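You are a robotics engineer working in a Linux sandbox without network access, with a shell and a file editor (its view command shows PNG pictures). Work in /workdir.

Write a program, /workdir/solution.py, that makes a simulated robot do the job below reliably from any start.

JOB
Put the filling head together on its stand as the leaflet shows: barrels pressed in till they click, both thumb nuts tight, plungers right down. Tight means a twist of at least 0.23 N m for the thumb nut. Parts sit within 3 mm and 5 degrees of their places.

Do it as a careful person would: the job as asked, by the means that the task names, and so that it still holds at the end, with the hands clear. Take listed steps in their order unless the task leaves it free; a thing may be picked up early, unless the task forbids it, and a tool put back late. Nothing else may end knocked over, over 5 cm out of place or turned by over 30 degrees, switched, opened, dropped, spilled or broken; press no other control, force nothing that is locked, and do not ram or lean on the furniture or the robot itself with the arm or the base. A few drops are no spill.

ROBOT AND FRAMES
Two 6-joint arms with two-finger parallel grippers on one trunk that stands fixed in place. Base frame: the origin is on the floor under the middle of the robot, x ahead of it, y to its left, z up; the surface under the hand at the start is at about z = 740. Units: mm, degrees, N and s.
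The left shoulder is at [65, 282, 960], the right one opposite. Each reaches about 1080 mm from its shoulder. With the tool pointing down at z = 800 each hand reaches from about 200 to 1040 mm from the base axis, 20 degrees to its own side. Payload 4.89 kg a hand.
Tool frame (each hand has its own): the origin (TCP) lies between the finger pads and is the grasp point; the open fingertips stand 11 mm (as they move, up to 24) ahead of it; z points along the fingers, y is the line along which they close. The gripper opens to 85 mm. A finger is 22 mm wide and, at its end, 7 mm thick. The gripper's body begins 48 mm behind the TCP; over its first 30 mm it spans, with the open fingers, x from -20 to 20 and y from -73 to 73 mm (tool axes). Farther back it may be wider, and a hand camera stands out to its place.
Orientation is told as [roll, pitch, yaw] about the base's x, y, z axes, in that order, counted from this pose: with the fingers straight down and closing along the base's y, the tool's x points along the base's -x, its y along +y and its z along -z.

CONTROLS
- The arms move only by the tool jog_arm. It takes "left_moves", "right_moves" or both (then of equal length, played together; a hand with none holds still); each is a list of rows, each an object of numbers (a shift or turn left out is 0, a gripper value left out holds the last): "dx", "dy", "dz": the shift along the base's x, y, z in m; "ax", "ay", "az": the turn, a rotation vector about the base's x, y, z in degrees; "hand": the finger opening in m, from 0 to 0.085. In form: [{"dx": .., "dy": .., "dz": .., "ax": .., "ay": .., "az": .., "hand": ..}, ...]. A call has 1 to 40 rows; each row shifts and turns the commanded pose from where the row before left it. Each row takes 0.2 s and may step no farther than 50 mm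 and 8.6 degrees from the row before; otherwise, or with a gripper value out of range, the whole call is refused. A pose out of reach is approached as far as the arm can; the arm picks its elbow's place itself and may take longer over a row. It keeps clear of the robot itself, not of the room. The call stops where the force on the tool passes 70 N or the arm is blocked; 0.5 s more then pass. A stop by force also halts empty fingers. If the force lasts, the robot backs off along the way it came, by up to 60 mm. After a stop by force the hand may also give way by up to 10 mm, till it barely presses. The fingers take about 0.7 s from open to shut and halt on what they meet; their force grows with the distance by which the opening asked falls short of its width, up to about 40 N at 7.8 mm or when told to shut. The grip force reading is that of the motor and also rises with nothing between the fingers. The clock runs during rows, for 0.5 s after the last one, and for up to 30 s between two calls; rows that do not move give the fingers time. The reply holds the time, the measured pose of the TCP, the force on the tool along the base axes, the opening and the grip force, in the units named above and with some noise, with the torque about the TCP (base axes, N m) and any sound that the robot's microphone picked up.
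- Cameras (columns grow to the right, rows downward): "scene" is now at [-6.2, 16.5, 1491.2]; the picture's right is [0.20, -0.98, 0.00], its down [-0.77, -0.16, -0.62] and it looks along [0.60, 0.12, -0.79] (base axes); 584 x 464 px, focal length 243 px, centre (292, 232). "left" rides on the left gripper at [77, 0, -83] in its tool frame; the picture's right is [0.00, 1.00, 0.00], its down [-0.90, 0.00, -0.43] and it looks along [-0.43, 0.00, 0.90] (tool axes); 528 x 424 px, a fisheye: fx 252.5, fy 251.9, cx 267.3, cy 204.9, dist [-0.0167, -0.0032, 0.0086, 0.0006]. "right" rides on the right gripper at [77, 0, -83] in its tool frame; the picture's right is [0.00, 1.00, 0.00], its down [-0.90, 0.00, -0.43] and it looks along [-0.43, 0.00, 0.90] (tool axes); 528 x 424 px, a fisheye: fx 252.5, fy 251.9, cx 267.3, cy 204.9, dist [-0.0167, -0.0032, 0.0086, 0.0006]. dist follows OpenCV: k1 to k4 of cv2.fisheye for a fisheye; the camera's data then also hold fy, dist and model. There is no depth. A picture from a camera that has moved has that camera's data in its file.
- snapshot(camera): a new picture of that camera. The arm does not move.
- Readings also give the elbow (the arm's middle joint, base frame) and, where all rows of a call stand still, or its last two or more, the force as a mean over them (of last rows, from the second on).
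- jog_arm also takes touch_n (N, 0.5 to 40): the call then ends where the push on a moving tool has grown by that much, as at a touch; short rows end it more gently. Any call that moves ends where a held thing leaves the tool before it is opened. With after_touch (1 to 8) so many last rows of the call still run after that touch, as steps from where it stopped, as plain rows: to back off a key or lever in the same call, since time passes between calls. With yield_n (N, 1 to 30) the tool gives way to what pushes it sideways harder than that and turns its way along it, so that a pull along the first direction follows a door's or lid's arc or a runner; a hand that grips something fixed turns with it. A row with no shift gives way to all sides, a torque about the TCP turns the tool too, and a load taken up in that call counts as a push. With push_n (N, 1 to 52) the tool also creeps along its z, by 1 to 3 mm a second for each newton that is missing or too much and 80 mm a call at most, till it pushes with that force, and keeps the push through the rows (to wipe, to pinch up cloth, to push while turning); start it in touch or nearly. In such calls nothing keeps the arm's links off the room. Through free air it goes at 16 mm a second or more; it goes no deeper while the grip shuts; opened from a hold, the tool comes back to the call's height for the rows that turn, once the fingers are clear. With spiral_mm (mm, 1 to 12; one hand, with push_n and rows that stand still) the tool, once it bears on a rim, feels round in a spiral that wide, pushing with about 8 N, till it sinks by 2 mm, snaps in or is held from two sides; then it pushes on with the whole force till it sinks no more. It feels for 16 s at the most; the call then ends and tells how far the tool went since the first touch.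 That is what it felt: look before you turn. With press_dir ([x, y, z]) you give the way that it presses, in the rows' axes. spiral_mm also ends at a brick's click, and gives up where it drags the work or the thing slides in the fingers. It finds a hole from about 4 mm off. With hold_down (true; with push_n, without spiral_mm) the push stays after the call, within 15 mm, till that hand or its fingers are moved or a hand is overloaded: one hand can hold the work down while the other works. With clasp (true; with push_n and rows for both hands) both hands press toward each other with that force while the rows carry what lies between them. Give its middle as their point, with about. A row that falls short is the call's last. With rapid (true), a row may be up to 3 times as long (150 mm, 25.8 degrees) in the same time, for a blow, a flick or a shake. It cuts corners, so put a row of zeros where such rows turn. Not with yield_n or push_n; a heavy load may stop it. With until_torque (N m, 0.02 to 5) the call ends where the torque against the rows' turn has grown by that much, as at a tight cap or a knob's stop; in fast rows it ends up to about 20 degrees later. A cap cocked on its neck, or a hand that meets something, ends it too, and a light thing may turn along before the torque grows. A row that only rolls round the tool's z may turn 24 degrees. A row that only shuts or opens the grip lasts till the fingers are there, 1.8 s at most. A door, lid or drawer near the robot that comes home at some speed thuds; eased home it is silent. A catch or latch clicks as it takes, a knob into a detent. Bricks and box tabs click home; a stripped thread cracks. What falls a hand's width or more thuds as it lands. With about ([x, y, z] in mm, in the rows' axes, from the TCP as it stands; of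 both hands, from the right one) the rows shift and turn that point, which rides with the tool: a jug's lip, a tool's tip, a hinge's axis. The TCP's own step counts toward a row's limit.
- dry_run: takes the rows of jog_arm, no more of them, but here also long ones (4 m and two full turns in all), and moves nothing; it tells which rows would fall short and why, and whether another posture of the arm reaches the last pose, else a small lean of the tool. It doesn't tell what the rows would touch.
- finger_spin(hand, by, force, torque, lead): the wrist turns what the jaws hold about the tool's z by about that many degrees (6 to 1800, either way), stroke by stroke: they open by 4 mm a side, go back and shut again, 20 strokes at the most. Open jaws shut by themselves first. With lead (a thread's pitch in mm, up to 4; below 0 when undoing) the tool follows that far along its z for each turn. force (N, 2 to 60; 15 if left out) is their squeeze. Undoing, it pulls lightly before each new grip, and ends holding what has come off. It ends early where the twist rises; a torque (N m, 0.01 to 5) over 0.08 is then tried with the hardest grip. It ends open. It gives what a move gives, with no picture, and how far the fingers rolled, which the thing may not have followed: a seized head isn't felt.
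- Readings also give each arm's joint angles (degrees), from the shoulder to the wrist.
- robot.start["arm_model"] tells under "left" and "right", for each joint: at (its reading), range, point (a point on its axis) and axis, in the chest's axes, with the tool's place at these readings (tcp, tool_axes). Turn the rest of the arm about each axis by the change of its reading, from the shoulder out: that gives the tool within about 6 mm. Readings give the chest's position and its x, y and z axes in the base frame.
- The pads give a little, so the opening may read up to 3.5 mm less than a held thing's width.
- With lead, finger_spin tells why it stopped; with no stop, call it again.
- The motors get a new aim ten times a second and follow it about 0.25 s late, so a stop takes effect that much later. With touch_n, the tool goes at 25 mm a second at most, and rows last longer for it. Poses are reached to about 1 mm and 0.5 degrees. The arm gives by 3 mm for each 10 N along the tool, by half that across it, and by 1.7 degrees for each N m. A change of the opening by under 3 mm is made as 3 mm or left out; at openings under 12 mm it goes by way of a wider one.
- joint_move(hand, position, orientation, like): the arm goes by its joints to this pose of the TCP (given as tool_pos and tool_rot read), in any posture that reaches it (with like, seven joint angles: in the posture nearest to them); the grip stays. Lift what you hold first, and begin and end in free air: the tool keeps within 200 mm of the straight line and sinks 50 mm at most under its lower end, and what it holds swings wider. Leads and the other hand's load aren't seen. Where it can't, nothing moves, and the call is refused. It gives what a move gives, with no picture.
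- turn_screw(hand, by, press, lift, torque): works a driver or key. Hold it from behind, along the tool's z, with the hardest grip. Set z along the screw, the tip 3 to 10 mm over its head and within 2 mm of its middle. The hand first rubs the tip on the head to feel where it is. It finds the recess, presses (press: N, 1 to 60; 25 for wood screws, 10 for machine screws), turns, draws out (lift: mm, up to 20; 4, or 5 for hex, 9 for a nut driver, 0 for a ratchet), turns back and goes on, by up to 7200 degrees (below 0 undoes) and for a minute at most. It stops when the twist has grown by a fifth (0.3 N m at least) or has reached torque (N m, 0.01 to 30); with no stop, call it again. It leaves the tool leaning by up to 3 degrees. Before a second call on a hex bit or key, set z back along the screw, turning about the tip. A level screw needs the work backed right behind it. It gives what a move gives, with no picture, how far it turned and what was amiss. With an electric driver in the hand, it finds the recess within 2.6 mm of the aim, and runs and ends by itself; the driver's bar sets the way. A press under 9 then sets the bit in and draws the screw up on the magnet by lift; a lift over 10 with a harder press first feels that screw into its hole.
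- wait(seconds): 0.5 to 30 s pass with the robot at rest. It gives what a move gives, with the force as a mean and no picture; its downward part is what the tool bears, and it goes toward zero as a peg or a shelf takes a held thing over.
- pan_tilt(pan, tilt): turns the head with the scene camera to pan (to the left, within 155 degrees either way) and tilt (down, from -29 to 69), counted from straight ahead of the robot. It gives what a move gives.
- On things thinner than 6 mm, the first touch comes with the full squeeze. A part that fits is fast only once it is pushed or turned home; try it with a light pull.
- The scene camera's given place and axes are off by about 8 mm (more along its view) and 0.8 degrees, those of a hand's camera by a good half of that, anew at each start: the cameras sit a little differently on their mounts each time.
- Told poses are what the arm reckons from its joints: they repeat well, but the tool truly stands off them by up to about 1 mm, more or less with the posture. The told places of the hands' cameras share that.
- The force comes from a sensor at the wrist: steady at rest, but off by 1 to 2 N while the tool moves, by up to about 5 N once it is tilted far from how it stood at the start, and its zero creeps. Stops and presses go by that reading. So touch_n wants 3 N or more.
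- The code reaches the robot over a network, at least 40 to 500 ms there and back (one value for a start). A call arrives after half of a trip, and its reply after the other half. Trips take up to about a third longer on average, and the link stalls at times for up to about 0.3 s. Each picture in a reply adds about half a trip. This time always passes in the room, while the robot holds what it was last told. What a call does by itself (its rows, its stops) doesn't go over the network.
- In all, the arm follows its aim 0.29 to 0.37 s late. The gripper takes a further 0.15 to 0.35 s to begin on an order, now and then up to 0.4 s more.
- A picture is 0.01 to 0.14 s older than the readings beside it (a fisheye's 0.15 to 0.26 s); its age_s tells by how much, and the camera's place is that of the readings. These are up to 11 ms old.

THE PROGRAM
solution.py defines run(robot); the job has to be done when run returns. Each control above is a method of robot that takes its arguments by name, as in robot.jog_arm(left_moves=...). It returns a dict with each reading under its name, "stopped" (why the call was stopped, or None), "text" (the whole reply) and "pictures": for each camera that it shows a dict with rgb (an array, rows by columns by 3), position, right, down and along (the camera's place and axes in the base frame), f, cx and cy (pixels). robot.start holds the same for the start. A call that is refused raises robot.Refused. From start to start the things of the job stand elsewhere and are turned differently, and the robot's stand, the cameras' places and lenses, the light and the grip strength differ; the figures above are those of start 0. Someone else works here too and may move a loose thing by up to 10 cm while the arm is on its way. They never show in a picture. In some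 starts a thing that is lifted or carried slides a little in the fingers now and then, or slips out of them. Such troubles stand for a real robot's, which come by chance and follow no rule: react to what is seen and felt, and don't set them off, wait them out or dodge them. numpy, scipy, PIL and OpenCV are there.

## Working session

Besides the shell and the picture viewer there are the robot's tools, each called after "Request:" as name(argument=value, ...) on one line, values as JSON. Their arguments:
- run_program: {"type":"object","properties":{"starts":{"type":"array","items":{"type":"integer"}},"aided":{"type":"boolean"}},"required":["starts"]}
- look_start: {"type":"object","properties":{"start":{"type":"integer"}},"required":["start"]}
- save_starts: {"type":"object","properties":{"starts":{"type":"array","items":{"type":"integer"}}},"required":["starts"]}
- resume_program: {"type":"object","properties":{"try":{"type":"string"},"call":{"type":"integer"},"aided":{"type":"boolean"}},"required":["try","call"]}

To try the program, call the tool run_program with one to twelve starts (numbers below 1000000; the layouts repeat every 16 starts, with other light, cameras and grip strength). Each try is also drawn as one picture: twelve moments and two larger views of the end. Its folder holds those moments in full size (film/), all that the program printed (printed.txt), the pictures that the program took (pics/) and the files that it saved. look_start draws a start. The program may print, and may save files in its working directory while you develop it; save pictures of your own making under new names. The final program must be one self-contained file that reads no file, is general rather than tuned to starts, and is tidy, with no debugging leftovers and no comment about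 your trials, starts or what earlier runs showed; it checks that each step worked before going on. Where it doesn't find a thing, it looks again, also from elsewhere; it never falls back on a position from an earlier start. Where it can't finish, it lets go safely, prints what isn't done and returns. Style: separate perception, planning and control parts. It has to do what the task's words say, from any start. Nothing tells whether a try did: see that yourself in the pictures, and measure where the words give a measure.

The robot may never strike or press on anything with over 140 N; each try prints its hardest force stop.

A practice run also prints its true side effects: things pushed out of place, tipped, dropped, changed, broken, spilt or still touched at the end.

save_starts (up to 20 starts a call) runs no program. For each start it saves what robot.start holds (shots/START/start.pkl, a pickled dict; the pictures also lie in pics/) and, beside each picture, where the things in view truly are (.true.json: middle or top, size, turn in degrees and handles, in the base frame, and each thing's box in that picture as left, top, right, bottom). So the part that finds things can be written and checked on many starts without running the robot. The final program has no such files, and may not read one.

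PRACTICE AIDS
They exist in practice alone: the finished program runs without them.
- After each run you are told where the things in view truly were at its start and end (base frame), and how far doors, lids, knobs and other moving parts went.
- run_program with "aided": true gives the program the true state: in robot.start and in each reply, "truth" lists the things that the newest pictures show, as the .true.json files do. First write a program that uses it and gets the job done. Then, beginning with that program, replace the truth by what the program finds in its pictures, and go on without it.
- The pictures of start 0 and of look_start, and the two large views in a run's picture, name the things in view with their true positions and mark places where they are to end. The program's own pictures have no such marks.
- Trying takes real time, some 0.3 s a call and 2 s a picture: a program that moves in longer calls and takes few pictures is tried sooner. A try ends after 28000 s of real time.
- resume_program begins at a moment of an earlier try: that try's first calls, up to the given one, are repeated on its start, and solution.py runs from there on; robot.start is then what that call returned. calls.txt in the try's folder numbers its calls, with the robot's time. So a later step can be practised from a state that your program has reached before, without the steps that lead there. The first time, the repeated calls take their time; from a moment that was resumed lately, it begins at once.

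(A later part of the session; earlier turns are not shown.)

```bash
cd /workdir && cat src/e_parts.py
```

```text
# ======================================================================================================
# Perception: the parts
# ======================================================================================================

# How a pose may vary (shifts, then turns): on a level top, freely, in a seat, and between the fingers.
FLAT, FREE = np.array([1, 1, 1e-3, 1e-3, 1e-3, 2.5]), np.array([1, 1, 1, 2.5, 2.5, 2.5])
SEATED, PINCHED = np.array([0.5, 0.5, 1.5, 0.7, 0.7, 0.3]), np.array([1, 0.3, 1, 0.15, 2, 0.15])


class Fit(namedtuple("Fit", "pose match share")):
    """A part's pose, with how well its colour (match) and its edges (share) agree with the pictures."""

    @property
    def merit(self):
        return self.match + self.share

    @property
    def sound(self):
        return self.match > 0.5 and self.share > 0.25 and self.merit > 0.92

    @property
    def plausible(self):
        """Enough for a part that is expected there: clear edges make up for a faint colour."""
        return self.sound or self.match > 0.25 and self.share > 0.42

    @property
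    def certain(self):
        return self.sound and self.merit > 1.25


def best_fit(fits):
    return max(fits, key=lambda fit: fit.merit, default=None)


class Sight:
    """The rays of some views that pass through a region, each with its vote for one kind of part."""

    def __init__(self, evidence, region, spacing):
        self.kind, self.views, self.hiders = evidence.kind, list(evidence.layers), evidence.hiders
        steps, bundles = spread(norm(region.half), spacing), [np.zeros((0, 8))]
        for view, layer in evidence.layers.items():
            eye = view.pose.p
            rays = Pose(region.pose.p - eye, axes_along(region.pose.p - eye)).to_world(grid(steps, steps, [0]))
            rays = unit(rays[np.isfinite(region.entry(eye, rays))])
            seen = sample(layer, view.project(eye + rays))
            bundles.append(np.hstack([np.tile(eye, (len(rays), 1)), rays, seen])[seen[:, 1] > 0])
        bundles = np.vstack(bundles)
        self.eyes, self.rays, self.votes, self.depths = bundles[:, :3], bundles[:, 3:6], bundles[:, 6], bundles[:, 7]
        self.ray_area = spacing ** 2

    def covered(self, poses, margin=0):
        """For each pose of the part, the rays on which its colour would show."""
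        places, axes = np.array([pose.p for pose in poses]), np.array([pose.R for pose in poses])
        eyes, rays = (self.eyes - places[:, None]) @ axes, self.rays @ axes
        return np.any([solid.grown(margin).entry(eyes, rays) < self.depths + 2 for solid in self.kind.painted], axis=0)

    def scores(self, poses):
        return np.concatenate([self.covered(poses[i:i + 8]) @ self.votes for i in range(0, len(poses), 8)])

    def match(self, pose):
        """From 0 to 1, how well the colour fills the part's outline and ends there; low where little is seen."""
        inside, around, shown = self.covered([pose])[0], self.covered([pose], 6)[0], (self.votes + 1) / 2
        return shown @ inside / (inside.sum() + 0.7 * shown @ (around & ~inside) + 50 / self.ray_area)


def near(solids, points, reach):
    return [solid for solid in solids if np.min(solid.distance(points)) < reach]


def showing(views, point, count):
    """So many views that have the point in their picture: near ones, from sides that differ."""
    views, chosen = [view for view in views if view.sees(point, 20)], []
    while views and len(chosen) < count:
        def drawback(view):
            apart = min([angle(view.pose.p - point, other.pose.p - point) for other in chosen] + [20])
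            return norm(point - view.pose.p) * (2 - apart / 20)
        chosen.append(min(views, key=drawback))
        views.remove(chosen[-1])
    return chosen


def body_middle(kind, pose):
    return Pose(pose.to_world(kind.blob))


def resting_guesses(kind, tilt, seed, reach, step):
    """Poses in which a round part rests at this tilt on the table, with its colour's middle near the seed.

    Reach (along the part and across it) and step say how far from it and how densely.
    """
    guesses, span = [], 180 if kind.reversible else 360
    for yaw in [0] if tilt % 180 == 0 else np.arange(0, span, min(20, 400 / kind.size + 2)):
        axes = turn(yaw * Z) @ turn(tilt * Y)
        offset = axes @ kind.blob * [1, 1, 0] - kind.height(axes) * Z
        shifts = grid(spread(reach[0], step), spread(reach[1], step), [0]) @ turn(-yaw * Z)
        guesses += [Pose(seed - offset + shift, axes) for shift in shifts]
    return guesses


def climb(sight, pose, spreads, pivot=None):
    """Searches at random, ever closer, for the nearby pose that the colours back best."""
    random, pivot = np.random.default_rng(1), pivot or body_middle(sight.kind, pose)
    offset, middle = pivot.inverse() * pose, np.zeros(6)
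    for _ in range(5):
        steps = middle + spreads * random.standard_normal((16 * np.sum(spreads > 0.05), 6))
        elite = steps[np.argsort(-sight.scores([pivot.nudged(step) * offset for step in steps]))[:len(steps) // 6]]
        middle, spreads = elite.mean(axis=0), 0.7 * elite.std(axis=0) + 0.3 * spreads
    return pivot.nudged(middle) * offset


def clearest_rod(views, poses):
    """Of these poses of a plunger, the one in which the flanks of its rod, collar and piston show best."""
    heights = np.arange(-55, 42, 4)
    radii = np.max([solid.half[0] * (np.abs(heights - solid.pose.p[2]) < solid.half[2]) for solid in PLUNGER.solids], axis=0)
    axes = np.array([pose.axis for pose in poses])[:, None]
    middles, scores = np.array([pose.p for pose in poses])[:, None] + heights[:, None] * axes, 0
    for view in views:
        aside = unit(np.cross(axes, middles - view.pose.p))
        inner, outer = ([sample(view.rgb, view.project(middles + side * (radii[:, None] + step) * aside)) for side in (-1, 1)]
                        for step in (-1.5, 1.5))
        contrast = norm(np.subtract(inner, outer)).min(axis=0) * view.sees(middles)
        scores += np.sqrt(np.minimum(contrast, 40)).sum(axis=1)
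    return poses[scores.argmax()]


def aim_rod(sight, pose, table):
    """A plunger's pose with its knob where it is, and its rod turned to where the pictures show it."""
    knob = pose.to_world(PLUNGER.blob)
    for spacing, reach in ((3, 180), (0.8, 4)):
        axes = [axis for axis in directions(pose.axis, reach, spacing) if knob[2] - 105 * axis[2] > table]
        pose = clearest_rod(sight.views, [Pose(knob - PLUNGER.blob[2] * axis, axes_along(axis)) for axis in axes] + [pose])
    return pose


def refine(sight, pose, spreads, pivot=None):
    """The fit that the part's edges give, starting from this pose."""
    kind = sight.kind
    pose, share = fit_edges(kind.looks, pose, sight.views, near(sight.hiders, pose.p, 150), spreads, (3, 2, 1.5),
                            2.5 if kind.round else 5, pivot or body_middle(kind, pose))
    return Fit(pose, sight.match(pose), share)


def intrusion(kind, pose, solids, table):
    """How deep the part would lie in the table or in another solid; below zero, how far it keeps from them."""
    skin = pose.to_world(kind.skin)
    return max([table - skin[:, 2].min()] + [-solid.distance(skin).min() for solid in solids])


def close_sight(evidence, pose):
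    kind = evidence.kind
    return Sight(evidence, kind.body.moved(pose).grown(20 if kind is NOZZLE else 12), kind.grain)


def fit_resting(sight, pose, spreads, table):
    """Refines the pose of a loose part.

    It is doubted where it would lie within other things or hang in the air, and where too few views tell its depth.
    """
    if sight.kind is PLUNGER:
        pose, spreads = aim_rod(sight, pose, table), FREE
    fit = refine(sight, pose, 2 * spreads)
    depth = intrusion(sight.kind, fit.pose, sight.hiders, table)
    doubt = 0.05 * np.clip(depth - 0.7, 0, 5) + 0.02 * np.clip(-depth - 2, 0, 9)
    if spreads is FREE:
        seen = sum(view.sees(fit.pose.to_world(sight.kind.skin)).mean() for view in sight.views)
        doubt += 0.02 + 0.5 * max(0, 1.6 - seen)
    return fit._replace(share=fit.share - doubt)


def fit_on_table(evidence, seed):
    """The fits of a round part that rests on the table and explains the colour over the seed."""
    kind = evidence.kind
    coarse = Sight(evidence, post(*seed[:2], 2 * kind.size, seed[2], seed[2] + 30), 2 * kind.grain)
    most = 0
    for tilt in kind.tilts:
        long = kind.size > 20 and tilt != 0
        guesses = resting_guesses(kind, tilt, seed, (kind.size if long else 9, 9), 3 * kind.grain)
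        scores = coarse.scores(guesses) * coarse.ray_area
        if scores.max() < 0.6 * most + 30:
            continue
        pose, most = guesses[scores.argmax()], max(most, scores.max())
        sight = close_sight(evidence, pose)
        if not long:
            middle = np.mean([guesses[i].to_world(kind.blob) for i in np.argsort(-scores)[:len(scores) // 9 + 1]], axis=0)
            guesses = resting_guesses(kind, tilt, np.r_[middle[:2], seed[2]], (3.6, 3.6), 2.4)
            pose = guesses[sight.scores(guesses).argmax()]
        pose = climb(sight, pose, (3 if long else 2) * FLAT)
        yield fit_resting(sight, pose, FLAT, seed[2])
        if near(evidence.hiders, pose.to_world(kind.skin), 2.5):
            yield fit_resting(sight, climb(sight, pose, 1.8 * FREE), FREE, seed[2])


def search_area(scene, around, cell):
    """The map of the table, or of its part round a point."""
    low, high = np.maximum(scene.bounds[0], [-500, -640]), np.minimum(scene.bounds[1], [500, 640])
    if around is not None:
        middle = np.clip(scene.station.to_local(around)[:2], low, high)
        low, high = np.maximum(low, middle - 220), np.minimum(high, middle + 220)
    return TableMap(scene.station, low, high, cell)


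def table_seeds(evidence, table):
    """Points on the table, best first, over which the views agree on the colour."""
    total, count = evidence.votes(table.points(12))
    backing = cv2.GaussianBlur(total / (count + 0.25), (0, 0), 1.5)
    for _ in range(12):
        index = np.unravel_index(backing.argmax(), backing.shape)
        if backing[index] > 0.2:
            cv2.circle(backing, (int(index[1]), int(index[0])), 7, -1, -1)
            yield table.place(index)


class Hull:
    """The space over a map of the table in cells, each with how well the views agree on the colour there."""

    def __init__(self, evidence, table, shunned):
        self.kind, self.cell, self.corner = evidence.kind, table.cell, Pose(table.place((0, 0)), table.frame.R)
        shape = table.shape + (int(220 / self.cell),)
        self.points = self.corner.to_world(grid(*map(np.arange, shape)) * self.cell)
        total, count = np.zeros((2, len(self.points)))
        for view in evidence.layers:
            hopeful = np.flatnonzero(total > 0.5 * count - 2.9)
            votes, seen = evidence.of([view]).votes(self.points[hopeful])
            total[hopeful] += votes
            count[hopeful] += seen
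        self.backing = (total / (count + 1)).reshape(shape)
        self.promise = gaussian_filter(self.backing, 4 / self.cell).ravel() * (count > 1.5)
        self.drop(shunned, 12)

    def drop(self, solids, margin):
        """Takes no more seeds from within or near these solids."""
        for solid in solids:
            cells = np.flatnonzero(self.promise > 0)
            self.promise[cells[solid.distance(self.points[cells]) < margin]] = 0

    def seeds(self):
        for _ in range(8):
            if self.promise.max() > 0.15:
                seed = self.points[self.promise.argmax()]
                self.drop([Box(Pose(seed), [0, 0, 0])], 12 + self.kind.size / 3)
                yield seed

    def backing_at(self, points):
        return map_coordinates(self.backing, np.moveaxis(self.corner.to_local(points) / self.cell, -1, 0), order=0, cval=-1)

    def guesses(self, seed):
        """Poses of a round part, turned any way, that pass through the seed and fill the hull best."""
        kind = self.kind
        core = np.vstack([solid.pose.to_world(grid(*[spread(half, 10) for half in solid.half])) for solid in kind.painted])
        axes = Rotation.random(600, random_state=3).as_matrix()
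        places = [seed - axes @ (kind.blob + step * Z) for step in (spread(kind.size - 10, 10) if kind.size > 20 else [0])]
        scores = [self.backing_at(place[:, None] + core @ axes.transpose(0, 2, 1)).sum(axis=1) for place in places]
        best = np.unravel_index(np.argsort(-np.ravel(scores))[:100 if kind.size > 20 else 300], np.shape(scores))
        return [Pose(places[step][turned], axes[turned]) for step, turned in zip(*best)]

    def bars(self):
        """Poses of the plate, best first, along whose length the hull is full and round which it is empty."""
        cells, half, random = self.points[self.promise > 0.1], self.kind.size, np.random.default_rng(4)
        first, second = random.choice(cells, (2, 80000)) if len(cells) else np.zeros((2, 0, 3))
        apart = np.abs(norm(second - first) - 1.4 * half) < 0.6 * half
        first, second = first[apart][:12000], second[apart][:12000]
        along = unit(second - first)
        middles = (first + second) / 2 + (second - first - 2 * half * along) * random.uniform(-0.5, 0.5, (len(along), 1))
        aside = unit(np.cross(along, Z + 1e-3 * X))
        lines = middles[:, None] + spread(half, 15)[:, None] * along[:, None]
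        beside = [lines + side * 32 * way[:, None] for side in (-1, 1) for way in (aside, np.cross(along, aside))]
        scores = self.backing_at(lines).mean(axis=1) - 0.7 * np.maximum(self.backing_at(np.array(beside)), 0).mean(axis=(0, 2))
        for _ in range(6):
            if scores.max(initial=0) > 0.1:
                best = scores.argmax()
                scores[norm(lines[:, [0, -1]] - middles[best] - (lines[:, [0, -1]] - middles[best]) @ np.outer(
                    along[best], along[best])).max(axis=1) < 30] = 0
                yield Pose(middles[best], np.column_stack([aside[best], along[best], cross(aside[best], along[best])]))


def fit_plate(evidence, bar, table):
    """The fits of the plate, however it leans, that lies about along this bar."""
    coarse = Sight(evidence, Box(bar, [32, PLATE.size + 35, 32]), 6.5)
    guesses = [bar.nudged([0, shift, 0, 0, roll, 0]) for shift in range(-24, 25, 12) for roll in range(0, 180, 20)]
    pose = climb(coarse, guesses[coarse.scores(guesses).argmax()], np.array([5, 8, 5, 3, 18, 3]))
    if coarse.match(pose) > 0.4:
        sight = close_sight(evidence, pose)
        pose = climb(sight, pose, np.array([1.5, 2.5, 1.5, 1, 7, 1]))
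        for roll in (0, -10, 10):
            yield fit_resting(sight, pose.nudged([0, 0, 0, 0, roll, 0]), FREE, table)
        level = Pose(np.r_[pose.p[:2], table + PLATE.body.half[2]], axes_from(Z, pose.R[:, 1]))
        if norm(level.p - pose.p) < 8:
            yield fit_resting(sight, climb(sight, level, 2 * FLAT), FLAT, table)


def fit_anyhow(evidence, guesses, table):
    """The fits of a round part that may lean or lie on other things, from guesses of its pose."""
    kind = evidence.kind
    coarse = Sight(evidence, kind.body.moved(guesses[0]).grown(30), 2 * kind.grain)
    starts = []
    for index in np.argsort(-coarse.scores(guesses)):
        if len(starts) < 3 and all(abs(guesses[index].axis @ start.axis) < 0.85 for start in starts):
            starts.append(guesses[index])
    for start in starts + ([] if kind.reversible or kind is PLUNGER else [turned_over(kind, starts[0])]):
        turns = [5, 5, 0] if kind is BARREL else [14, 14, 0]
        pose = climb(coarse, start, np.r_[4, 4, 4, turns])
        sight = close_sight(evidence, pose)
        yield fit_resting(sight, climb(sight, pose, np.r_[1.5, 1.5, 1.5, np.divide(turns, 2)]), FREE, table)


def turned_over(kind, pose):
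    return pose * Pose(2 * kind.blob, turn(180 * X))


def overlap(kind, pose, other):
    return np.mean(kind.body.moved(other).distance(pose.to_world(kind.body.grown(-3).skin(4))) < 0) > 0.1


def fit_upright(evidence, pose, rise):
    """The fit of a part that stands in a rack or a seat: at this pose, or so much higher at the most."""
    body = evidence.kind.body.moved(pose.shifted(rise / 2 * Z))
    sight = Sight(evidence, type(body)(body.pose, body.half + [14, 14, 14 + rise / 2]), evidence.kind.grain)
    guesses = [pose] + [pose.shifted(height * Z) for height in np.arange(2, rise + 0.1, 2)]
    return best_fit(refine(sight, guesses[index], SEATED) for index in {0, sight.scores(guesses).argmax()})


def fit_seated(evidence, seat):
    """The fit of a part that was put into this seat: upright, unless it clearly shows to be jammed aslant."""
    upright = fit_upright(evidence, seat, evidence.kind.entry)
    sight = close_sight(evidence, upright.pose)
    aslant = refine(sight, climb(sight, upright.pose, np.array([1.5, 1.5, 1.5, 6, 6, 0])), 2 * FREE)
    return aslant if aslant.merit > upright.merit + 0.18 else upright


def find_parts(kind, scene, views, wanted, around=None):
    """Up to so many parts of the kind that the scene doesn't hold yet, the most certain first."""
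    evidence, fits = Evidence(kind, views, scene), []

    def chosen():
        distinct = []
        for fit in sorted(fits, key=lambda fit: -fit.merit):
            if fit.sound and not any(overlap(kind, fit.pose, other.pose) for other in distinct):
                distinct.append(fit)
        return distinct[:wanted]

    def unexplained(point):
        certain = [fit for fit in chosen() if fit.certain]
        return len(certain) < wanted and all(kind.body.moved(fit.pose).distance(point) > 6 for fit in certain)

    places = [(scene.station * Pose(place), 0) for place in RACKED.get(kind, [])]
    for pose, rise in places + [(scene.seat(kind, index), kind.entry) for index in scene.open_seats(kind)]:
        if all(norm(part.pose.p - pose.p) > 10 for part in scene.parts if part.kind is kind):
            fit = fit_upright(evidence.of(showing(views, pose.p, 6)), pose, rise)
            fits += [fit] * int(fit.share > 0.35)
    if kind is PLATE:
        for bar in Hull(evidence, search_area(scene, around, 5.0), scene.surroundings).bars():
            found = list(fit_plate(evidence.of(showing(views, bar.p, 5)), bar, scene.table))
            fits += found
            if any(fit.certain for fit in found):
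                break
        return [Part(kind, fit.pose) for fit in chosen()]
    for seed in table_seeds(evidence, search_area(scene, around, 3.0)):
        if unexplained(seed + 10 * Z):
            fits += fit_on_table(evidence.of(showing(views, seed, 6)), seed)
    if sum(fit.certain for fit in chosen()) < wanted:
        hull = Hull(evidence, search_area(scene, around, 5.0), scene.surroundings)
        hull.drop([kind.body.moved(fit.pose) for fit in chosen() if fit.certain], 8)
        for seed in hull.seeds():
            if unexplained(seed):
                fits += fit_anyhow(evidence.of(showing(views, seed, 6)), hull.guesses(seed), scene.table)
    return [Part(kind, fit.pose) for fit in chosen()]


def fit_again(part, view, scene):
    """The fit of a resting part in a new, close view, near where it was."""
    sight = close_sight(Evidence(part.kind, [view], scene, [part]), part.pose)
    kept, slid = (refine(sight, pose, FLAT) for pose in (part.pose, climb(sight, part.pose, 2 * FLAT)))
    return slid if slid.merit > kept.merit + 0.03 else kept


def fit_held(part, tool, views, scene):
    """The fit of a part that may have slid between the fingers of the tool."""
    sight = close_sight(Evidence(part.kind, views, scene, [part]), part.pose)
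    pivot = tool.nudged([0, 0, 12, 0, 0, 0])
    poses = [climb(sight, part.pose, 4 * PINCHED, pivot)]
    if part.kind is PLUNGER:
        slides = grid(np.arange(-4, 5, 2), [0], np.arange(-8, 13, 2), [0], np.arange(-20, 21), [0])
        offset = pivot.inverse() * part.pose
        poses.append(clearest_rod(views, [pivot.nudged(slide) * offset for slide in slides]))
    kept = refine(sight, part.pose, PINCHED / (4 - 1.5 * len(views)), pivot)
    slid = best_fit(refine(sight, pose, 2 * PINCHED, pivot) for pose in poses)
    return slid if slid.merit > kept.merit + 0.05 else kept
```

```bash
cd /workdir && cat src/l_space.py && sed -n 1,200p src/m_grips.py
```

```text
# ======================================================================================================
# Planning: free space
# ======================================================================================================

TRUNK = block(0, 0, 150, 250, 0, 1600)
ROOMY = 14.0

# The balls that stand for an arm: the limb of each, and how far along it. The upper arm may meet the trunk's box.
BALL_LIMBS = np.repeat(np.arange(5), [9, 9, 3, 3, 3])
BALL_SHARES = np.r_[np.linspace(0, 1, 9), np.linspace(0.3, 1, 9), [0, 0.5, 1] * 3]


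class Cloud:
    """Points on a body, in small clumps, each clump with the margin that it is given."""

    def __init__(self, *groups):
        clumps = [(clump, margin) for points, margin in groups for clump in self._split(points)]
        self.points = np.array([np.resize(clump, (20, 3)) for clump, _ in clumps])
        self.margins = np.array([margin for _, margin in clumps])
        self.middles = self.points.mean(axis=1)
        self.radii = norm(self.points - self.middles[:, None]).max(axis=1)

    def _split(self, points):
        if len(points) <= 20:
            return [points]
        ordered = points[np.argsort(points[:, np.ptp(points, axis=0).argmax()], kind="stable")]
        return [clump for half in np.array_split(ordered, 2) for clump in self._split(half)]


def outer_skin(solids, spacing):
    skins = [solid.skin(spacing) for solid in solids]
    return np.vstack([skin[np.all([other.distance(skin) > -0.5 for other in solids], axis=0)] for skin in skins])


@lru_cache(maxsize=None)
def hand_cloud(opening):
    solids = finger_solids(opening)
    tips = [solid for index, solid in enumerate(solids) if index % 5 < 2]
    links = [solid for solid in solids if solid not in tips]
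    return Cloud((outer_skin(tips, 4), 0), (outer_skin(links, 8), 2), (outer_skin(PALM_SOLIDS + MOUNTED_SOLIDS, 14), 7))


@lru_cache(maxsize=None)
def part_cloud(kind):
    return Cloud((kind.skin, 0))


def limb_solids(arm, tool):
    posture = arm.posture(tool, slack=0)
    return [Cylinder(Pose((a + b) / 2, axes_along(b - a)), [radius, radius, norm(b - a) / 2 + radius / 2])
            for a, b, radius in (posture[1] if posture else [])]


def arm_hull(arm, tool):
    """A generous hull of an arm and its hand."""
    hand = placed([post(0, 0, 72, -150, 25), block(70, 0, 42, 28, -135, -68)], tool)
    return hand + [limb.grown(8) for limb in limb_solids(arm, tool)]


class Space:
    """Where one arm may go: within its reach, above the floor and clear of the trunk and the solids."""

    def __init__(self, arm, solids, floor):
        self.arm, self.floor, solids = arm, floor, [TRUNK] + solids
        self.places, self.axes, self.halves, self.round, corners = map(np.array, zip(
            *[(solid.pose.p, solid.pose.R, solid.half, isinstance(solid, Cylinder), solid.corners) for solid in solids]))
        self.low, self.high = corners.min(axis=1), corners.max(axis=1)

    def _distances(self, which, points):
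        local = np.abs((points - self.places[which, None]) @ self.axes[which])
        x, y, z = np.moveaxis(local, 2, 0)
        round_ = self.round[which, None]
        x, y, z = (np.where(round_, np.hypot(x, y), x), y * ~round_, z) - self.halves[which].T[..., None]
        outside = np.sqrt(np.maximum(x, 0) ** 2 + np.maximum(y, 0) ** 2 + np.maximum(z, 0) ** 2)
        return outside + np.minimum(np.maximum(np.maximum(x, y), z), 0)

    def _ball_gaps(self, middles, radii, enough):
        """The solids that come near any of the balls, and each one's gap to each ball."""
        reach = radii[:, None] + enough
        boxed = (self.low < (middles + reach).max(axis=0)) & (self.high > (middles - reach).min(axis=0))
        which = np.flatnonzero(boxed.all(axis=1))
        return which, self._distances(which, middles) - radii

    def body_gap(self, cloud, pose, enough=ROOMY):
        """From a body to the nearest solid, less its margins; enough at the most."""
        which, gaps = self._ball_gaps(pose.to_world(cloud.middles), cloud.radii + cloud.margins, enough)
        solids, clumps = np.nonzero(gaps < enough)
        gaps = self._distances(which[solids], pose.to_world(cloud.points[clumps])) - cloud.margins[clumps, None]
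        return gaps.min(initial=enough)

    def gap(self, tool, opening, load=None, enough=ROOMY, slack=1.0):
        """How far the arm, the hand and its load (kind, pose in the tool) keep from the solids; below zero if not."""
        for cloud, pose in [(hand_cloud(round(opening)), tool)] + ([(part_cloud(load[0]), tool * load[1])] if load else []):
            if ((cloud.points @ pose.R[2]).min(axis=1) - cloud.margins).min() + pose.p[2] < self.floor:
                return -np.inf
            enough = self.body_gap(cloud, pose, enough)
            if enough < -3:
                return enough
        posture = self.arm.posture(tool, slack)
        if posture is None:
            return -np.inf
        starts, ends, radii = (np.array(column)[BALL_LIMBS] for column in zip(*posture[1]))
        middles, radii = starts + BALL_SHARES[:, None] * (ends - starts), radii + 8
        if (middles[:, 2] - radii).min() < self.floor:
            return -np.inf
        which, gaps = self._ball_gaps(middles, radii, enough)
        return gaps[(which > 0)[:, None] | (BALL_LIMBS > 0)].min(initial=enough)

    def gap_along(self, tool, shift, opening, enough):
        """The least gap on a short straight move."""
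        for share in np.linspace(1, 0, int(norm(shift) / 10) + 1, endpoint=False):
            enough = self.gap(tool.shifted(share * shift), opening, None, enough)
            if enough < 0:
                break
        return enough

    def route(self, start, goal, opening, load=None, patience=60):
        """The legs (each a glide) of a clear way that rises no more than it must, or None."""
        ends = [(pose, self.gap(pose, opening, load, slack=0)) for pose in (start, goal)]
        if ends[1][1] < 0:
            return None

        def clear(pose, berth):
            wanted = min([berth] + [max(gap, -2) + berth / 90 * norm(pose.p - end.p) for end, gap in ends])
            return self.gap(pose, opening, load, wanted, slack=0) > wanted - 1

        @lru_cache(maxsize=None)
        def leg(a, b, berth):
            poses = glide(self.arm, a, b) or []
            return poses if all(clear(pose, berth) for pose in poses[1::2] + poses[::2]) else []

        for berth in (ROOMY, ROOMY / 2.5):
            for vias in self._detours(start, goal, patience):
                corners = list(zip([start] + vias, vias + [goal]))
                if all(leg(a, b, berth) for a, b in corners):
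                    return [leg(a, b, berth) for a, b in corners]
        return None

    def _detours(self, start, goal, patience):
        yield []
        heights = [self.floor + rise for rise in (80, 120, 160, 200, 250, 310)]
        raised = {(pose, height): pose.shifted((height - pose.p[2]) * Z) for pose in (start, goal) for height in heights
                  if height > pose.p[2] + 15}
        for height in heights:
            first, last = ([raised[pose, height]] if (pose, height) in raised else [] for pose in (start, goal))
            yield from (first, last, first + last)
        random = np.random.default_rng(2)
        exits, entries = ([[]] + [[pose.shifted(reach * way)] for reach in (30, 70, 130)
                                  for way in (Z, -pose.axis, unit(Z - X))] for pose in (start, goal))
        for attempt in range(patience):
            place = (start.p + goal.p) / 2 + [-80, 0, 0] + random.normal(0, 110, 3)
            place[2] = self.floor + random.uniform(150, 380)
            middle = [Pose(place, hand_axes(tilt_and_roll(random.choice([start, goal]).R)[1]))] * (attempt % 3 > 0)
            yield exits[random.integers(len(exits))] + middle + entries[random.integers(len(entries))]


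def viewpoints(camera, point):
    """Tool poses from which the camera sees the point, well clear of the fingers."""
    for distance, yaw, lean in product((230, 300), range(-180, 180, 30), (-55, -40, -25, -5, 15, 35)):
        axes, ahead = hand_axes(yaw, lean), unit([0.1 if lean < -30 else -0.27, 0, 1])
        yield Pose(point - axes @ (camera.mount.p + distance * ahead), axes)


# ======================================================================================================
# Planning: grips, picks and placements
# ======================================================================================================

Grip = namedtuple("Grip", "tool width fits cost")
Pick = namedtuple("Pick", "hand part grip tool opening approach lift")
Placement = namedtuple("Placement", "tool short retreat")
Drag = namedtuple("Drag", "hand part tool shift")

TIGHTEST = 0.4
RELEASE = 4.5
NOZZLE_GUIDED = 12


def slanted(width, slant, bite, low, flipped):
    """The tool in the frame of a part whose axis it grips across, pointing toward the part's x.

    slant: the angle between the fingers and the part's downward axis.
    bite: how far the pads' leading corner reaches past that axis; low: the height of their lower corner.
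    """
    sine, cosine = np.sin(np.radians(slant)), np.cos(np.radians(slant))
    along = np.array([sine, 0, -cosine])
    tip = np.array([bite - PAD_HALF_WIDTH * abs(cosine), 0, low + PAD_HALF_WIDTH * sine])
    return Pose(tip - fingertip(width) * along, axes_from(along, -Y if flipped else Y))


def contact_length(solid, held):
    """Over what length of its axis the pads touch this solid of a part that has that pose in the tool."""
    x, _, z = held.to_world(solid.pose.p + np.outer(spread(solid.half[2], 0.5), Z)).T
    tip = fingertip(2 * solid.half[0])
    return 0.5 * np.sum((np.abs(x) < PAD_HALF_WIDTH) & (z < tip) & (z > tip - PAD_LENGTH))


def plate_grips(flipped):
    """Grips across the plate: square and deep, or with the fingertips just over its lowest edge, however it leans."""
    for aside, roll in product((0, -30, 30, -70, 70, -100, 100), range(-90, 91, 6)):
        axes = turn(roll * Y)
        width, lowest = np.ptp(PLATE.skin @ axes[:, 0]), -PLATE.height(axes)
        leaning = [(lowest + 1.3, 2), (lowest + 3, 3)] if abs(roll) < 60 else [(-3, 2), (4, 2)]
        for low, cost in leaning if roll else [(-11.5, 0), (-7, 1.5), (-2.7, 2.5)]:
            tool = Pose(aside * Y, axes @ turn(90 * Z)) * slanted(width, 0, PAD_HALF_WIDTH, low, flipped)
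            yield Grip(tool, width, roll == 0 and abs(aside) < 50, cost + abs(aside) / 20 + abs(roll) / 30)


def body_grips(kind, flipped):
    """Grips on the body of a round part: along its axis, and across it at a slant."""
    from_above, *from_aside = {NOZZLE: (12.5, 12.5, 16, 7), BARREL: (14, 4, -8, 16, -20, 26, -34),
                               NUT: (-4.5, -7.5, -10, -11.5, -2), PLUNGER: (38, 38, 43)}[kind]
    yield Grip(slanted(kind.width, 0, PAD_HALF_WIDTH, from_above, flipped), kind.width, True, 0)
    for slant, shallow, low in product((35, 45, 55, 65, 78, 90, 110, 125, 140), (0, 3, kind.width / 2 - 5), from_aside):
        tool = slanted(kind.width, slant, kind.width / 2 - 1.3 - shallow, low, flipped)
        contact = contact_length(kind.body, tool.inverse())
        cost = min(abs(slant - 50) / 15, 3) + 0.4 * shallow + 0.25 * max(0, 14 - contact) + abs(low - from_aside[0]) / 30
        if contact >= 6:
            yield Grip(tool, kind.width, slant <= 65 and shallow <= 3 and kind is not NUT, cost)


def fetching_grips(kind, flipped):
    """Grips that only serve to get a round part out of a tight place: by its thin places, from below, by its ends."""
    thin = {NOZZLE: [(12, 90, -12.5), (12, 105, -12), (12, 120, -11)],
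            PLUNGER: [(16, 90, -7), (16, 60, 0), (16, 120, -6), (16, 90, -67), (16, 60, -60), (16, 120, -63)]}
    for (width, slant, low), bite in product(thin.get(kind, []), (9, 6, 4)):
        yield Grip(slanted(width, slant, bite, low, flipped), width, False, 4.5 + (9 - bite) / 2)
    for low, aside in product({NOZZLE: (25, 18), NUT: (7, 2)}.get(kind, []), (0, 6)):
        yield Grip(slanted(kind.width, 180, PAD_HALF_WIDTH + aside, low, flipped), kind.width, False, 5 + aside / 4)
    low, high, *bites = {NOZZLE: (11, 27, -7.3), BARREL: (-40, 40, 9.3, 7, 4.5), NUT: (-8.5, 8.5, 9, 2), PLUNGER: (0, 0)}[kind]
    for bite, aside in product(bites, (0, -4, 4, -8, 8)):
        tool = Pose([bite - fingertip(high - low), aside, (low + high) / 2], axes_from(X, -Z if flipped else Z))
        yield Grip(tool, high - low, False, 5 + abs(aside) / 8 - abs(bite) / 8)


@lru_cache(maxsize=None)
def grips(kind):
    """All grips for a kind of part; fits tells whether it can be fitted to the head when held so."""
    return [grip for flipped in (False, True)
            for grip in ([*body_grips(kind, flipped), *fetching_grips(kind, flipped)] if kind.round else plate_grips(flipped))
            if not near(PALM_SOLIDS + MOUNTED_SOLIDS, grip.tool.to_local(kind.skin), 6)]


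def aspects(kind, pose):
    """The frames that the part could as well be given, by its symmetry, with x about as far down as it goes."""
    ends = [pose, pose.nudged([0, 0, 0, 180, 0, 0])] if kind.reversible else [pose]
    if not kind.round:
        return [(end, 0.0) for end in ends]
    if abs(pose.axis[2]) > 0.8:
        return [(Pose(end.p, axes_from(end.axis, heading(yaw))), 0.0) for end in ends for yaw in range(0, 360, 15)]
    level = [Pose(end.p, axes_from(end.axis, cross(Z, end.axis))) for end in ends]
    return [(end.nudged([0, 0, 0, 0, 0, spin]), abs(spin) / 8) for end in level for spin in (0, -8, 8, -16, 16, -25, 25)]


def cheapest(searches):
    """The cost and the result of the best of many searches, or None.

    Each search yields its cost so far with None as it works, and at last its whole cost with its result.
    """
    queue = [(0.0, index, None, search) for index, search in enumerate(searches)]
    while queue:
        cost, index, result, search = heapq.heappop(queue)
        if result is not None:
            return cost, result
        step = next(search, None)
        if step is not None:
            heapq.heappush(queue, (step[0], index, step[1], search))
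    return None


def crowding(gap):
    """The cost of a tight place; none from 6 mm on."""
    return 12 / (min(gap, 6) + 1) - 12 / 7


def strain(arm, tool):
    """The cost of a pose that brings a joint close to its limit, or the wrist close to the robot's body."""
    joints, limbs = arm.posture(tool)
    margin = np.abs(arm.limits - joints[:, None]).min()
    return max(0, 16 - margin) / 4 + max(0, 260 - min(end[0] for _, end, _ in limbs[1:])) / 10


def way_out(space, tool, opening, enough):
    """The gap and the shift of the best short move of the empty hand away from a part."""
    best = -np.inf, None
    for way in (-tool.axis, Z, Z - tool.axis):
        if best[0] < enough - 0.2:
            best = max(best, (space.gap_along(tool, 45 * unit(way), opening, enough), 45 * unit(way)), key=lambda b: b[0])
    return best


def slips_through(space, part, shifts):
    """Whether the part can be at each of these shifts from where it lies."""
    cloud = part_cloud(part.kind)
    least = space.body_gap(cloud, part.pose, 0.5) - 0.8
    return all(space.body_gap(cloud, part.pose.shifted(shift), 1) > least for shift in shifts)


def plan_lift(space, part, tool, width):
    """The shifts that take a gripped part out of where it lies, or None."""
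    if abs(part.pose.axis[2]) > 0.9:
        return [45 * Z]
    for aside in [0 * Z] + [reach * heading(yaw) + 2 * Z for reach in (8, 16, 28) for yaw in range(0, 360, 45)]:
        stops = [share * aside for share in (0.5, 1)] + [aside + rise * Z for rise in range(4, 41, 6)]
        if slips_through(space, part, stops) and all(space.gap(tool.shifted(stop), width, None, 1) > 0 for stop in stops):
            return [aside, 40 * Z] if norm(aside) else [40 * Z]
    return None


def search_drag(space, hand, part, shift, yaw, lean):
    """A search (see cheapest) for how to set the shut fingertips on top of a part and to draw it along."""
    cost = abs(lean) / 10
    yield cost, None
    skin = part.pose.to_world(part.kind.skin)
    top = skin[skin[:, 2] > skin[:, 2].max() - 1]
    top = top[norm(top - top.mean(axis=0)).argmin()] - 4 * unit(shift)
    axes = hand_axes(yaw, lean)
    tool = Pose(top - axes @ [np.sign(lean) * PAD_HALF_WIDTH, 0, fingertip(0)], axes)
    gap = 6
    for start, way in ((tool.shifted(-2 * Z), shift), (tool.shifted(-3 * Z), 40 * Z), (tool.shifted(shift), 40 * Z)):
        gap = space.gap_along(start, way, 0, gap)
        if gap < TIGHTEST:
            return
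    yield cost + crowding(gap) + strain(space.arm, tool), Drag(hand, part, tool, shift)


def search_pick(space, hand, part, grip, tool, cost):
    """A search (see cheapest) for how to come to this grip and leave with the part."""
    cost += grip.cost + max(0, angle(tool.axis, -Z) - 35) / 12
    yield cost, None
    shut = space.gap(tool, grip.width, None, 6)
    if shut < TIGHTEST:
        return
    cost += strain(space.arm, tool)
    yield cost + crowding(shut), None
    best = TIGHTEST, None, None
    for opening in sorted({min(grip.width + extra, WIDEST) for extra in (16, 10, 6)}, reverse=True):
        gap = space.gap(tool, opening, None, min(shut, (opening - grip.width) / 2))
        if gap > best[0]:
            gap, approach = way_out(space, tool, opening, gap)
            best = max(best, (gap, opening, approach), key=lambda option: option[0])
    if best[1]:
        yield cost + crowding(best[0]), None
        lift = plan_lift(space, part, tool, grip.width)
        if lift:
            yield cost + crowding(best[0]) + len(lift) - 1, Pick(hand, part, grip, tool, *best[1:], lift)


def search_placement(space, tool, width, short, rise, cost):
    """A search (see cheapest) for how to come down from so high and let go, so far short of this pose."""
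    yield cost, None
    end, opening = tool.shifted(short * Z), min(width + RELEASE, WIDEST)
    gap = space.gap(end, opening, None, 6)
    if gap >= TIGHTEST:
        cost += strain(space.arm, end)
        yield cost + crowding(gap), None
        gap, retreat = way_out(space, end, opening, space.gap_along(end, rise * Z, width, gap))
        if gap >= TIGHTEST:
            yield cost + crowding(gap), Placement(end, short, retreat)


def twist(arm, tool):
    """The cost of a tool that doesn't face the way that comes easiest to the arm."""
    facing = tool.axis if angle(tool.axis, -Z) > 15 else -tool.R[:, 0]
```

```bash
cd /workdir && sed -n 200,400p src/m_grips.py && cat src/n_hand.py
```

```text
    facing = tool.axis if angle(tool.axis, -Z) > 15 else -tool.R[:, 0]
    return abs(wrap(bearing(facing) - bearing(tool.p - arm.base) / 2)) / 90


def best_placement(space, kind, held, seat, near_to=None):
    """The cost and the best way to put a part, held so, into the seat; None if there is none."""
    def search(yaw, short):
        tool = seat.nudged([0, 0, 0, 0, 0, yaw]) * held.inverse()
        cost = norm(rotvec(tool.R @ near_to.R.T)) / 10 if near_to else twist(space.arm, tool)
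        return search_placement(space, tool, kind.width, short, kind.entry + 12, cost + short / 5 + 4 * (short > 8))

    return cheapest(search(yaw, short) for yaw in range(0, 360, 15 if kind.round else 180)
                    for short in ((2, 5, 8, NOZZLE_GUIDED) if kind is NOZZLE else (0,)))


def laying_axes(kind, tilt, held):
    """The axes that a part, held so, can be given on the table at this tilt, with the hand above it."""
    ends = [np.eye(3), turn(180 * X)][:1 + kind.reversible]
    options = [turn(tilt * Y) @ end @ turn(spin * Z) for end in ends for spin in (0, 180)[:1 + (kind.round and tilt > 0)]]
    return [turn(yaw * Z) @ axes for axes in options if (axes @ held.R.T)[2, 2] < -0.35 for yaw in range(0, 360, 30)]


@lru_cache(maxsize=None)
def laying_cost(kind, grip):
    """The cost of a grip for laying the part out: none if it allows the best laying, most if only that on its head."""
    points = hand_cloud(round(min(grip.width + RELEASE, WIDEST))).points.reshape(-1, 3)
    for rank, tilt in enumerate(kind.layings):
        for axes in laying_axes(kind, tilt, grip.tool.inverse())[::12]:
            if (Pose(kind.height(axes) * Z, axes) * grip.tool).to_world(points)[:, 2].min() > 0:
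                return 10 * min(rank, 1) + 10 * (tilt == 180)
    return 30


class Planner:
    """Chooses the hand, the part and the grip for the next move, given the scene and where the hands are."""

    def __init__(self, scene, hands):
        self.scene, self.hands = scene, hands
        self.failed = []

    def other(self, hand):
        return self.hands[hand is self.hands[0]]

    def space(self, hand, without=(), clearance=0.8, parked=False, shunned=()):
        """The hand's space; the other arm is taken where it is, or where it will be once it has made way."""
        other = self.other(hand)
        solids = arm_hull(other.arm, other.park if parked else other.pose) + self.scene.obstacles(without)
        return Space(hand.arm, solids + list(shunned), self.scene.table + clearance)

    def crowded(self, hand, poses):
        """Whether the other arm is in the way of any of these poses."""
        other = self.other(hand)
        space = Space(hand.arm, arm_hull(other.arm, other.pose), 0)
        return any(space.gap(pose, hand.opening, hand.load, 25, slack=0) < 25 for pose in poses)

    def _pick_searches(self, hand, part, only_fitting):
        space = self.space(hand, [part], parked=True)
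        across = -hand.sign * self.scene.station.to_local(part.pose.p)[1]
        cost = 0.3 * hand.parked + norm(part.pose.p - hand.arm.base) / 400 + max(0, across) / 200
        frames = aspects(part.kind, part.pose)
        for grip in grips(part.kind):
            for frame, spin in frames if grip.fits or not only_fitting else []:
                tool = frame * grip.tool
                if tool.axis[2] < -0.42:
                    tried = sum(norm(tool.p - old.p) < 6 and abs(tool.axis @ old.axis) > 0.99 for old in self.failed)
                    extra = spin + 3 * tried + (0 if only_fitting else laying_cost(part.kind, grip))
                    yield space, search_pick(space, hand, part, grip, tool, cost + extra)

    def fitting(self, parts, seat, placements):
        """The cost and the best pick from which one of the parts can go straight to the seat, or None.

        The placements that are worked out on the way are kept, by hand and grip, in the given dict.
        """
        def search(space, picking):
            for cost, pick in picking:
                yield cost, None
                if pick:
                    key = pick.hand, pick.grip
                    if key not in placements:
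                        placements[key] = best_placement(space, pick.part.kind, pick.grip.tool.inverse(), seat)
                    if placements[key]:
                        yield cost + placements[key][0], pick

        return cheapest(search(*entry) for hand in self.hands for part in parts
                        for entry in self._pick_searches(hand, part, True))

    def any_pick(self, parts):
        """The cost and the best pick of one of the parts, whatever the grip, or None."""
        return cheapest(picking for hand in self.hands for part in parts
                        for _, picking in self._pick_searches(hand, part, False))

    def next_pick(self, parts, seat):
        """The pick to make, and whether its part goes to the seat or is only laid out on the open table."""
        direct = self.fitting(parts, seat, {})
        indirect = None if direct and direct[0] < 8 else self.any_pick(parts)
        if direct and (not indirect or direct[0] < indirect[0] + 4):
            return direct[1], True
        if not indirect:
            skin = np.vstack([part.pose.to_world(part.kind.skin) for part in parts])
            indirect = self.any_pick([other for other in self.scene.parts
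                                      if other.seat is None and other not in parts and near(other.solids, skin, 45)])
        return indirect and (indirect[1], False)

    def drag(self, parts):
        """The cost and the best way to drag one of the parts toward where it can be gripped, or None."""
        def search(part, shift):
            cost, spaces = norm(shift) / 5, [self.space(hand, [part], parked=True) for hand in self.hands]
            yield cost, None
            if slips_through(spaces[0], part, np.outer(np.linspace(0.1, 1, 10), shift)):
                best = cheapest(search_drag(space, hand, part, min(1, 30 / norm(shift)) * shift, yaw, lean)
                                for space, hand in zip(spaces, self.hands)
                                for yaw in range(0, 360, 15) for lean in (0, -15, 15, -30, 30, -45, -60))
                with part.supposed_at(part.pose.shifted(shift)):
                    after = best and self.any_pick([part])
                if after:
                    yield cost + best[0] + after[0] / 2, best[1]

        return cheapest(search(part, reach * heading(yaw))
                        for part in parts for reach in (15, 30, 60) for yaw in range(0, 360, 30))

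    def open_places(self, part):
        """The costs and places on the table where there is room for the part."""
        scene, solids = self.scene, self.scene.obstacles([part])
        spots = grid(np.arange(-310, 100, 35), np.arange(-400, 401, 50), [0])
        spots = spots[np.all((spots[:, :2] > scene.bounds[0] + 110) & (spots[:, :2] < scene.bounds[1] - 110), axis=1)]
        places = scene.station.to_world(spots)
        rooms = np.min([solid.distance(places + 10 * Z) for solid in solids], axis=0) - part.kind.skin.max()
        costs = (norm(places - part.pose.p) / 200 + np.maximum(0, 70 - rooms) / 15
                 + np.maximum(0, spots[:, 0] + 200) / 60 + np.maximum(0, 400 - places[:, 0]) / 40)
        return [(cost, place) for cost, place, room in zip(costs, places, rooms) if room > 25]

    def laying_out(self, hand, seat):
        """How to lay the held part on the open table: if it can be, so that it can go from there to the seat."""
        part, kind, placements, trials = hand.part, hand.part.kind, {}, iter(range(12))
        space, places = self.space(hand, [part], clearance=-3, parked=True), self.open_places(part)

        def search(cost, place, axes, short, onward):
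            pose = Pose(place + kind.height(axes) * Z, axes)
            tool = pose * hand.held.inverse()
            cost += twist(hand.arm, tool) / 2 + 3 * abs(pose.axis[0] + 0.3)
            for cost, placement in search_placement(space, tool, hand.width, short, 40, cost):
                yield cost, None
                if placement and not onward:
                    yield cost, placement
                elif placement and next(trials, None) is not None:
                    with part.supposed_at(pose):
                        after = self.fitting([part], seat, placements)
                    if after:
                        yield cost + max(0, after[0] - 5), placement

        ways = [(kind.layings[0], 0, True)] * bool(seat) + [(tilt, short, False) for short in (0, 10) for tilt in kind.layings]
        for tilt, short, onward in ways:
            best = cheapest(search(cost, place, axes, short, onward) for axes in laying_axes(kind, tilt, hand.held)
                            for cost, place in places)
            if best:
                return best[1]
        return None

    def viewpoint(self, hand, marks, seen_from, without=(), shunned=()):
        """The cost and the way (no legs, to stay) to a pose from which the hand's camera sees much of the marks.

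        The view is to differ from those from the given points, and the hand must have a way out again.
        None if there is no such pose.
        """
        space, point = self.space(hand, clearance=20, shunned=shunned), marks.mean(axis=0)
        other = self.other(hand)
        hiders = near(self.scene.solids(without), marks, 150) + other.solids

        def search(tool, cost):
            eye = tool.to_world(hand.camera.mount.p)
            apart = min([90 - abs(90 - angle(eye - point, earlier - point)) for earlier in seen_from] + [60])
            glare, crossing = max(0, 32 - angle(eye - point, Z)), max(0, 60 - hand.sign * (eye - other.pose.p)[1])
            cost += norm(eye - point) / 100 + (60 - apart) / 10 + glare / 8 + crossing / 60
            cost += norm(tool.p - hand.pose.p) / 400 + norm(rotvec(tool.R @ hand.pose.R.T)) / 150
            yield cost, None
            if space.gap(tool, hand.opening) >= ROOMY:
                seen = unhidden(marks, eye, hiders + placed(finger_solids(round(hand.opening)), tool))
                seen &= unit((tool * hand.camera.mount).to_local(marks))[:, 2] > 0.65
                cost += 8 * (1 - seen.mean()) + strain(hand.arm, tool)
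                yield cost, None
                legs = [] if tool is here else space.route(hand.pose, tool, hand.opening, patience=6)
                if legs is not None and seen.any() and space.route(tool, hand.park, hand.opening, patience=6):
                    yield cost, legs

        here = hand.pose
        return cheapest([search(here, 0)] + [search(tool, 1) for tool in viewpoints(hand.camera, point)
                                             if tool.p[2] > self.scene.table + 70])


# ======================================================================================================
# Control: one hand
# ======================================================================================================

TOUCH = 5.0
STILL = [{}, {}]


class Mishap(Exception):
    """A step that didn't go as planned."""


class Dropped(Mishap):
    """The part has left the fingers."""


def rows_through(start, poses):
    """The rows of a move. The robot takes shifts in tenths of a mm, so the rounding is kept from adding up."""
    shifts = np.diff(np.round([pose.p - start.p for pose in [start] + poses], 1), axis=0) / 1000
    turns = [rotvec(b.R @ a.R.T) for a, b in zip([start] + poses, poses)]
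    return [dict(zip(("dx", "dy", "dz", "ax", "ay", "az"), np.r_[step].tolist())) for step in zip(shifts, turns)]


class Hand:
    """One arm with its gripper and its camera, and the part that it holds."""

    def __init__(self, robot, side, readings):
        self.robot, self.side, self.readings = robot, side, readings
        self.sign = 1 if side == "left" else -1
        self.arm = ArmModel(robot.start["arm_model"][side], readings["chest position"])
        self.camera = Camera(robot.start["pictures"][side], self.told)
        self.park = Pose([380, 480 * self.sign, TABLE_HEIGHT + 380], TOOL_DOWN)
        self.part = self.held = self.width = None
        self.clicks = 0

    @property
    def told(self):
        axes = Rotation.from_euler("xyz", self.readings[f"{self.side}_tool_rot"], degrees=True).as_matrix()
        return Pose(self.readings[f"{self.side}_tool_pos"], axes @ TOOL_DOWN)

    @property
    def pose(self):
        return self.told.shifted(self.camera.arm_error)

    @property
    def opening(self):
        return min(self.readings[f"{self.side}_width"], WIDEST)

    @property
    def parked(self):
        return norm(self.pose.p - self.park.p) < 20

    @property
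    def load(self):
        return self.part and (self.part.kind, self.held)

    @property
    def solids(self):
        gripper = [solid.grown(0.8) for solid in finger_solids(round(self.opening)) + PALM_SOLIDS + MOUNTED_SOLIDS]
        return placed(gripper, self.pose) + limb_solids(self.arm, self.pose)

    def view(self, other, picture=None):
        """The given picture, or else a new one, as a view in which the other hand may show."""
        picture = picture or self.robot.snapshot(camera=self.side)["pictures"][self.side]
        return View(self.camera, picture, self.told, self.opening, other.solids)

    def _call(self, control, **arguments):
        """Runs one control and takes in its readings; returns why it stopped early, if it did."""
        try:
            reply = control(**arguments)
        except self.robot.Refused as refusal:
            raise Mishap(f"the {self.side} arm refused a move: {refusal}") from None
        self.readings.update(reply)
        self.clicks += any(line.startswith("heard") and ("snap" in line or "click" in line)
                           for line in reply["text"].splitlines())
        stopped = reply["stopped"] or ""
        if self.part:
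            self.part.pose = self.pose * self.held
            if self.opening < 1.5 or "left the tool" in stopped and self.opening < self.width - 1:
                raise Dropped(f"the {self.part.kind.name} slipped out of the {self.side} hand")
            if self.opening < self.width - 4:
                self.width = self.opening
                raise Mishap(f"the {self.part.kind.name} has turned in the {self.side} hand")
        return stopped

    def jog(self, rows, **options):
        for first in range(0, len(rows), 40):
            stopped = self._call(self.robot.jog_arm, **{f"{self.side}_moves": rows[first:first + 40]}, **options)
            if stopped:
                return stopped
        return ""

    def _aimable(self, goal):
        """The nearest pose that lies whole millimetres away: the arm aims no finer."""
        return Pose(self.pose.p + np.round(goal.p - self.pose.p), goal.R)

    def follow(self, legs, opening=None):
        """Goes through free air along the legs of a route, halting at each corner, and then sets the fingers."""
        goal = self._aimable(legs[-1][-1])
        poses = [pose for leg in legs for pose in leg[(len(leg) + 1) % 2::2] + leg[-1:]]
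        rows = rows_through(self.pose, poses + [goal])
        if opening is not None and abs(opening - self.opening) > 1:
            rows.append({"hand": opening / 1000})
        stopped = self.jog(rows)
        if stopped or norm(self.pose.p - goal.p) > 6:
            raise Mishap(f"the {self.side} arm didn't get where it was sent: {stopped or 'out of reach'}")

    def feel(self, *legs, touch=TOUCH):
        """Goes straight to each pose in turn, at its pace in mm a row, up to a touch; returns the way left."""
        poses = [self.pose]
        for goal, pace in legs:
            start, goal = poses[-1], self._aimable(goal)
            shift, twisted = goal.p - start.p, rotvec(goal.R @ start.R.T)
            count = int(max(norm(shift) / pace, norm(twisted) / 3)) + 1
            poses += [Pose(start.p + u * shift, turn(u * twisted) @ start.R) for u in np.arange(1, count + 1) / count]
        self.jog(rows_through(poses[0], poses[1:]) + STILL, touch_n=touch)
        return norm(poses[-1].p - self.pose.p)

    def shift(self, shift, pace=5, touch=TOUCH):
        return self.feel((self.pose.shifted(shift), pace), touch=touch)

    def press(self, force):
        """Pushes down till the push has grown by this much; False if nothing stands against it."""
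        return self.shift(-(force / 2 + 10) * Z, 1.2, force) > 2

    def shut(self):
        self.jog([{"hand": 0.0}] + STILL)

    def hold(self, part, held):
        self.part, self.held, self.width = part, held, self.opening
        part.pose = self.pose * held

    def let_go(self, opening):
        self.part = None
        self.jog([{"hand": min(opening, WIDEST) / 1000}] + STILL)

    def screw(self, degrees, pitch, torque):
        """Turns what lies between the fingers, by so much or up to this torque; True if it got to the torque."""
        self.part = None
        return "torque asked for" in self._call(self.robot.finger_spin, hand=self.side, by=degrees, lead=pitch, torque=torque)
```

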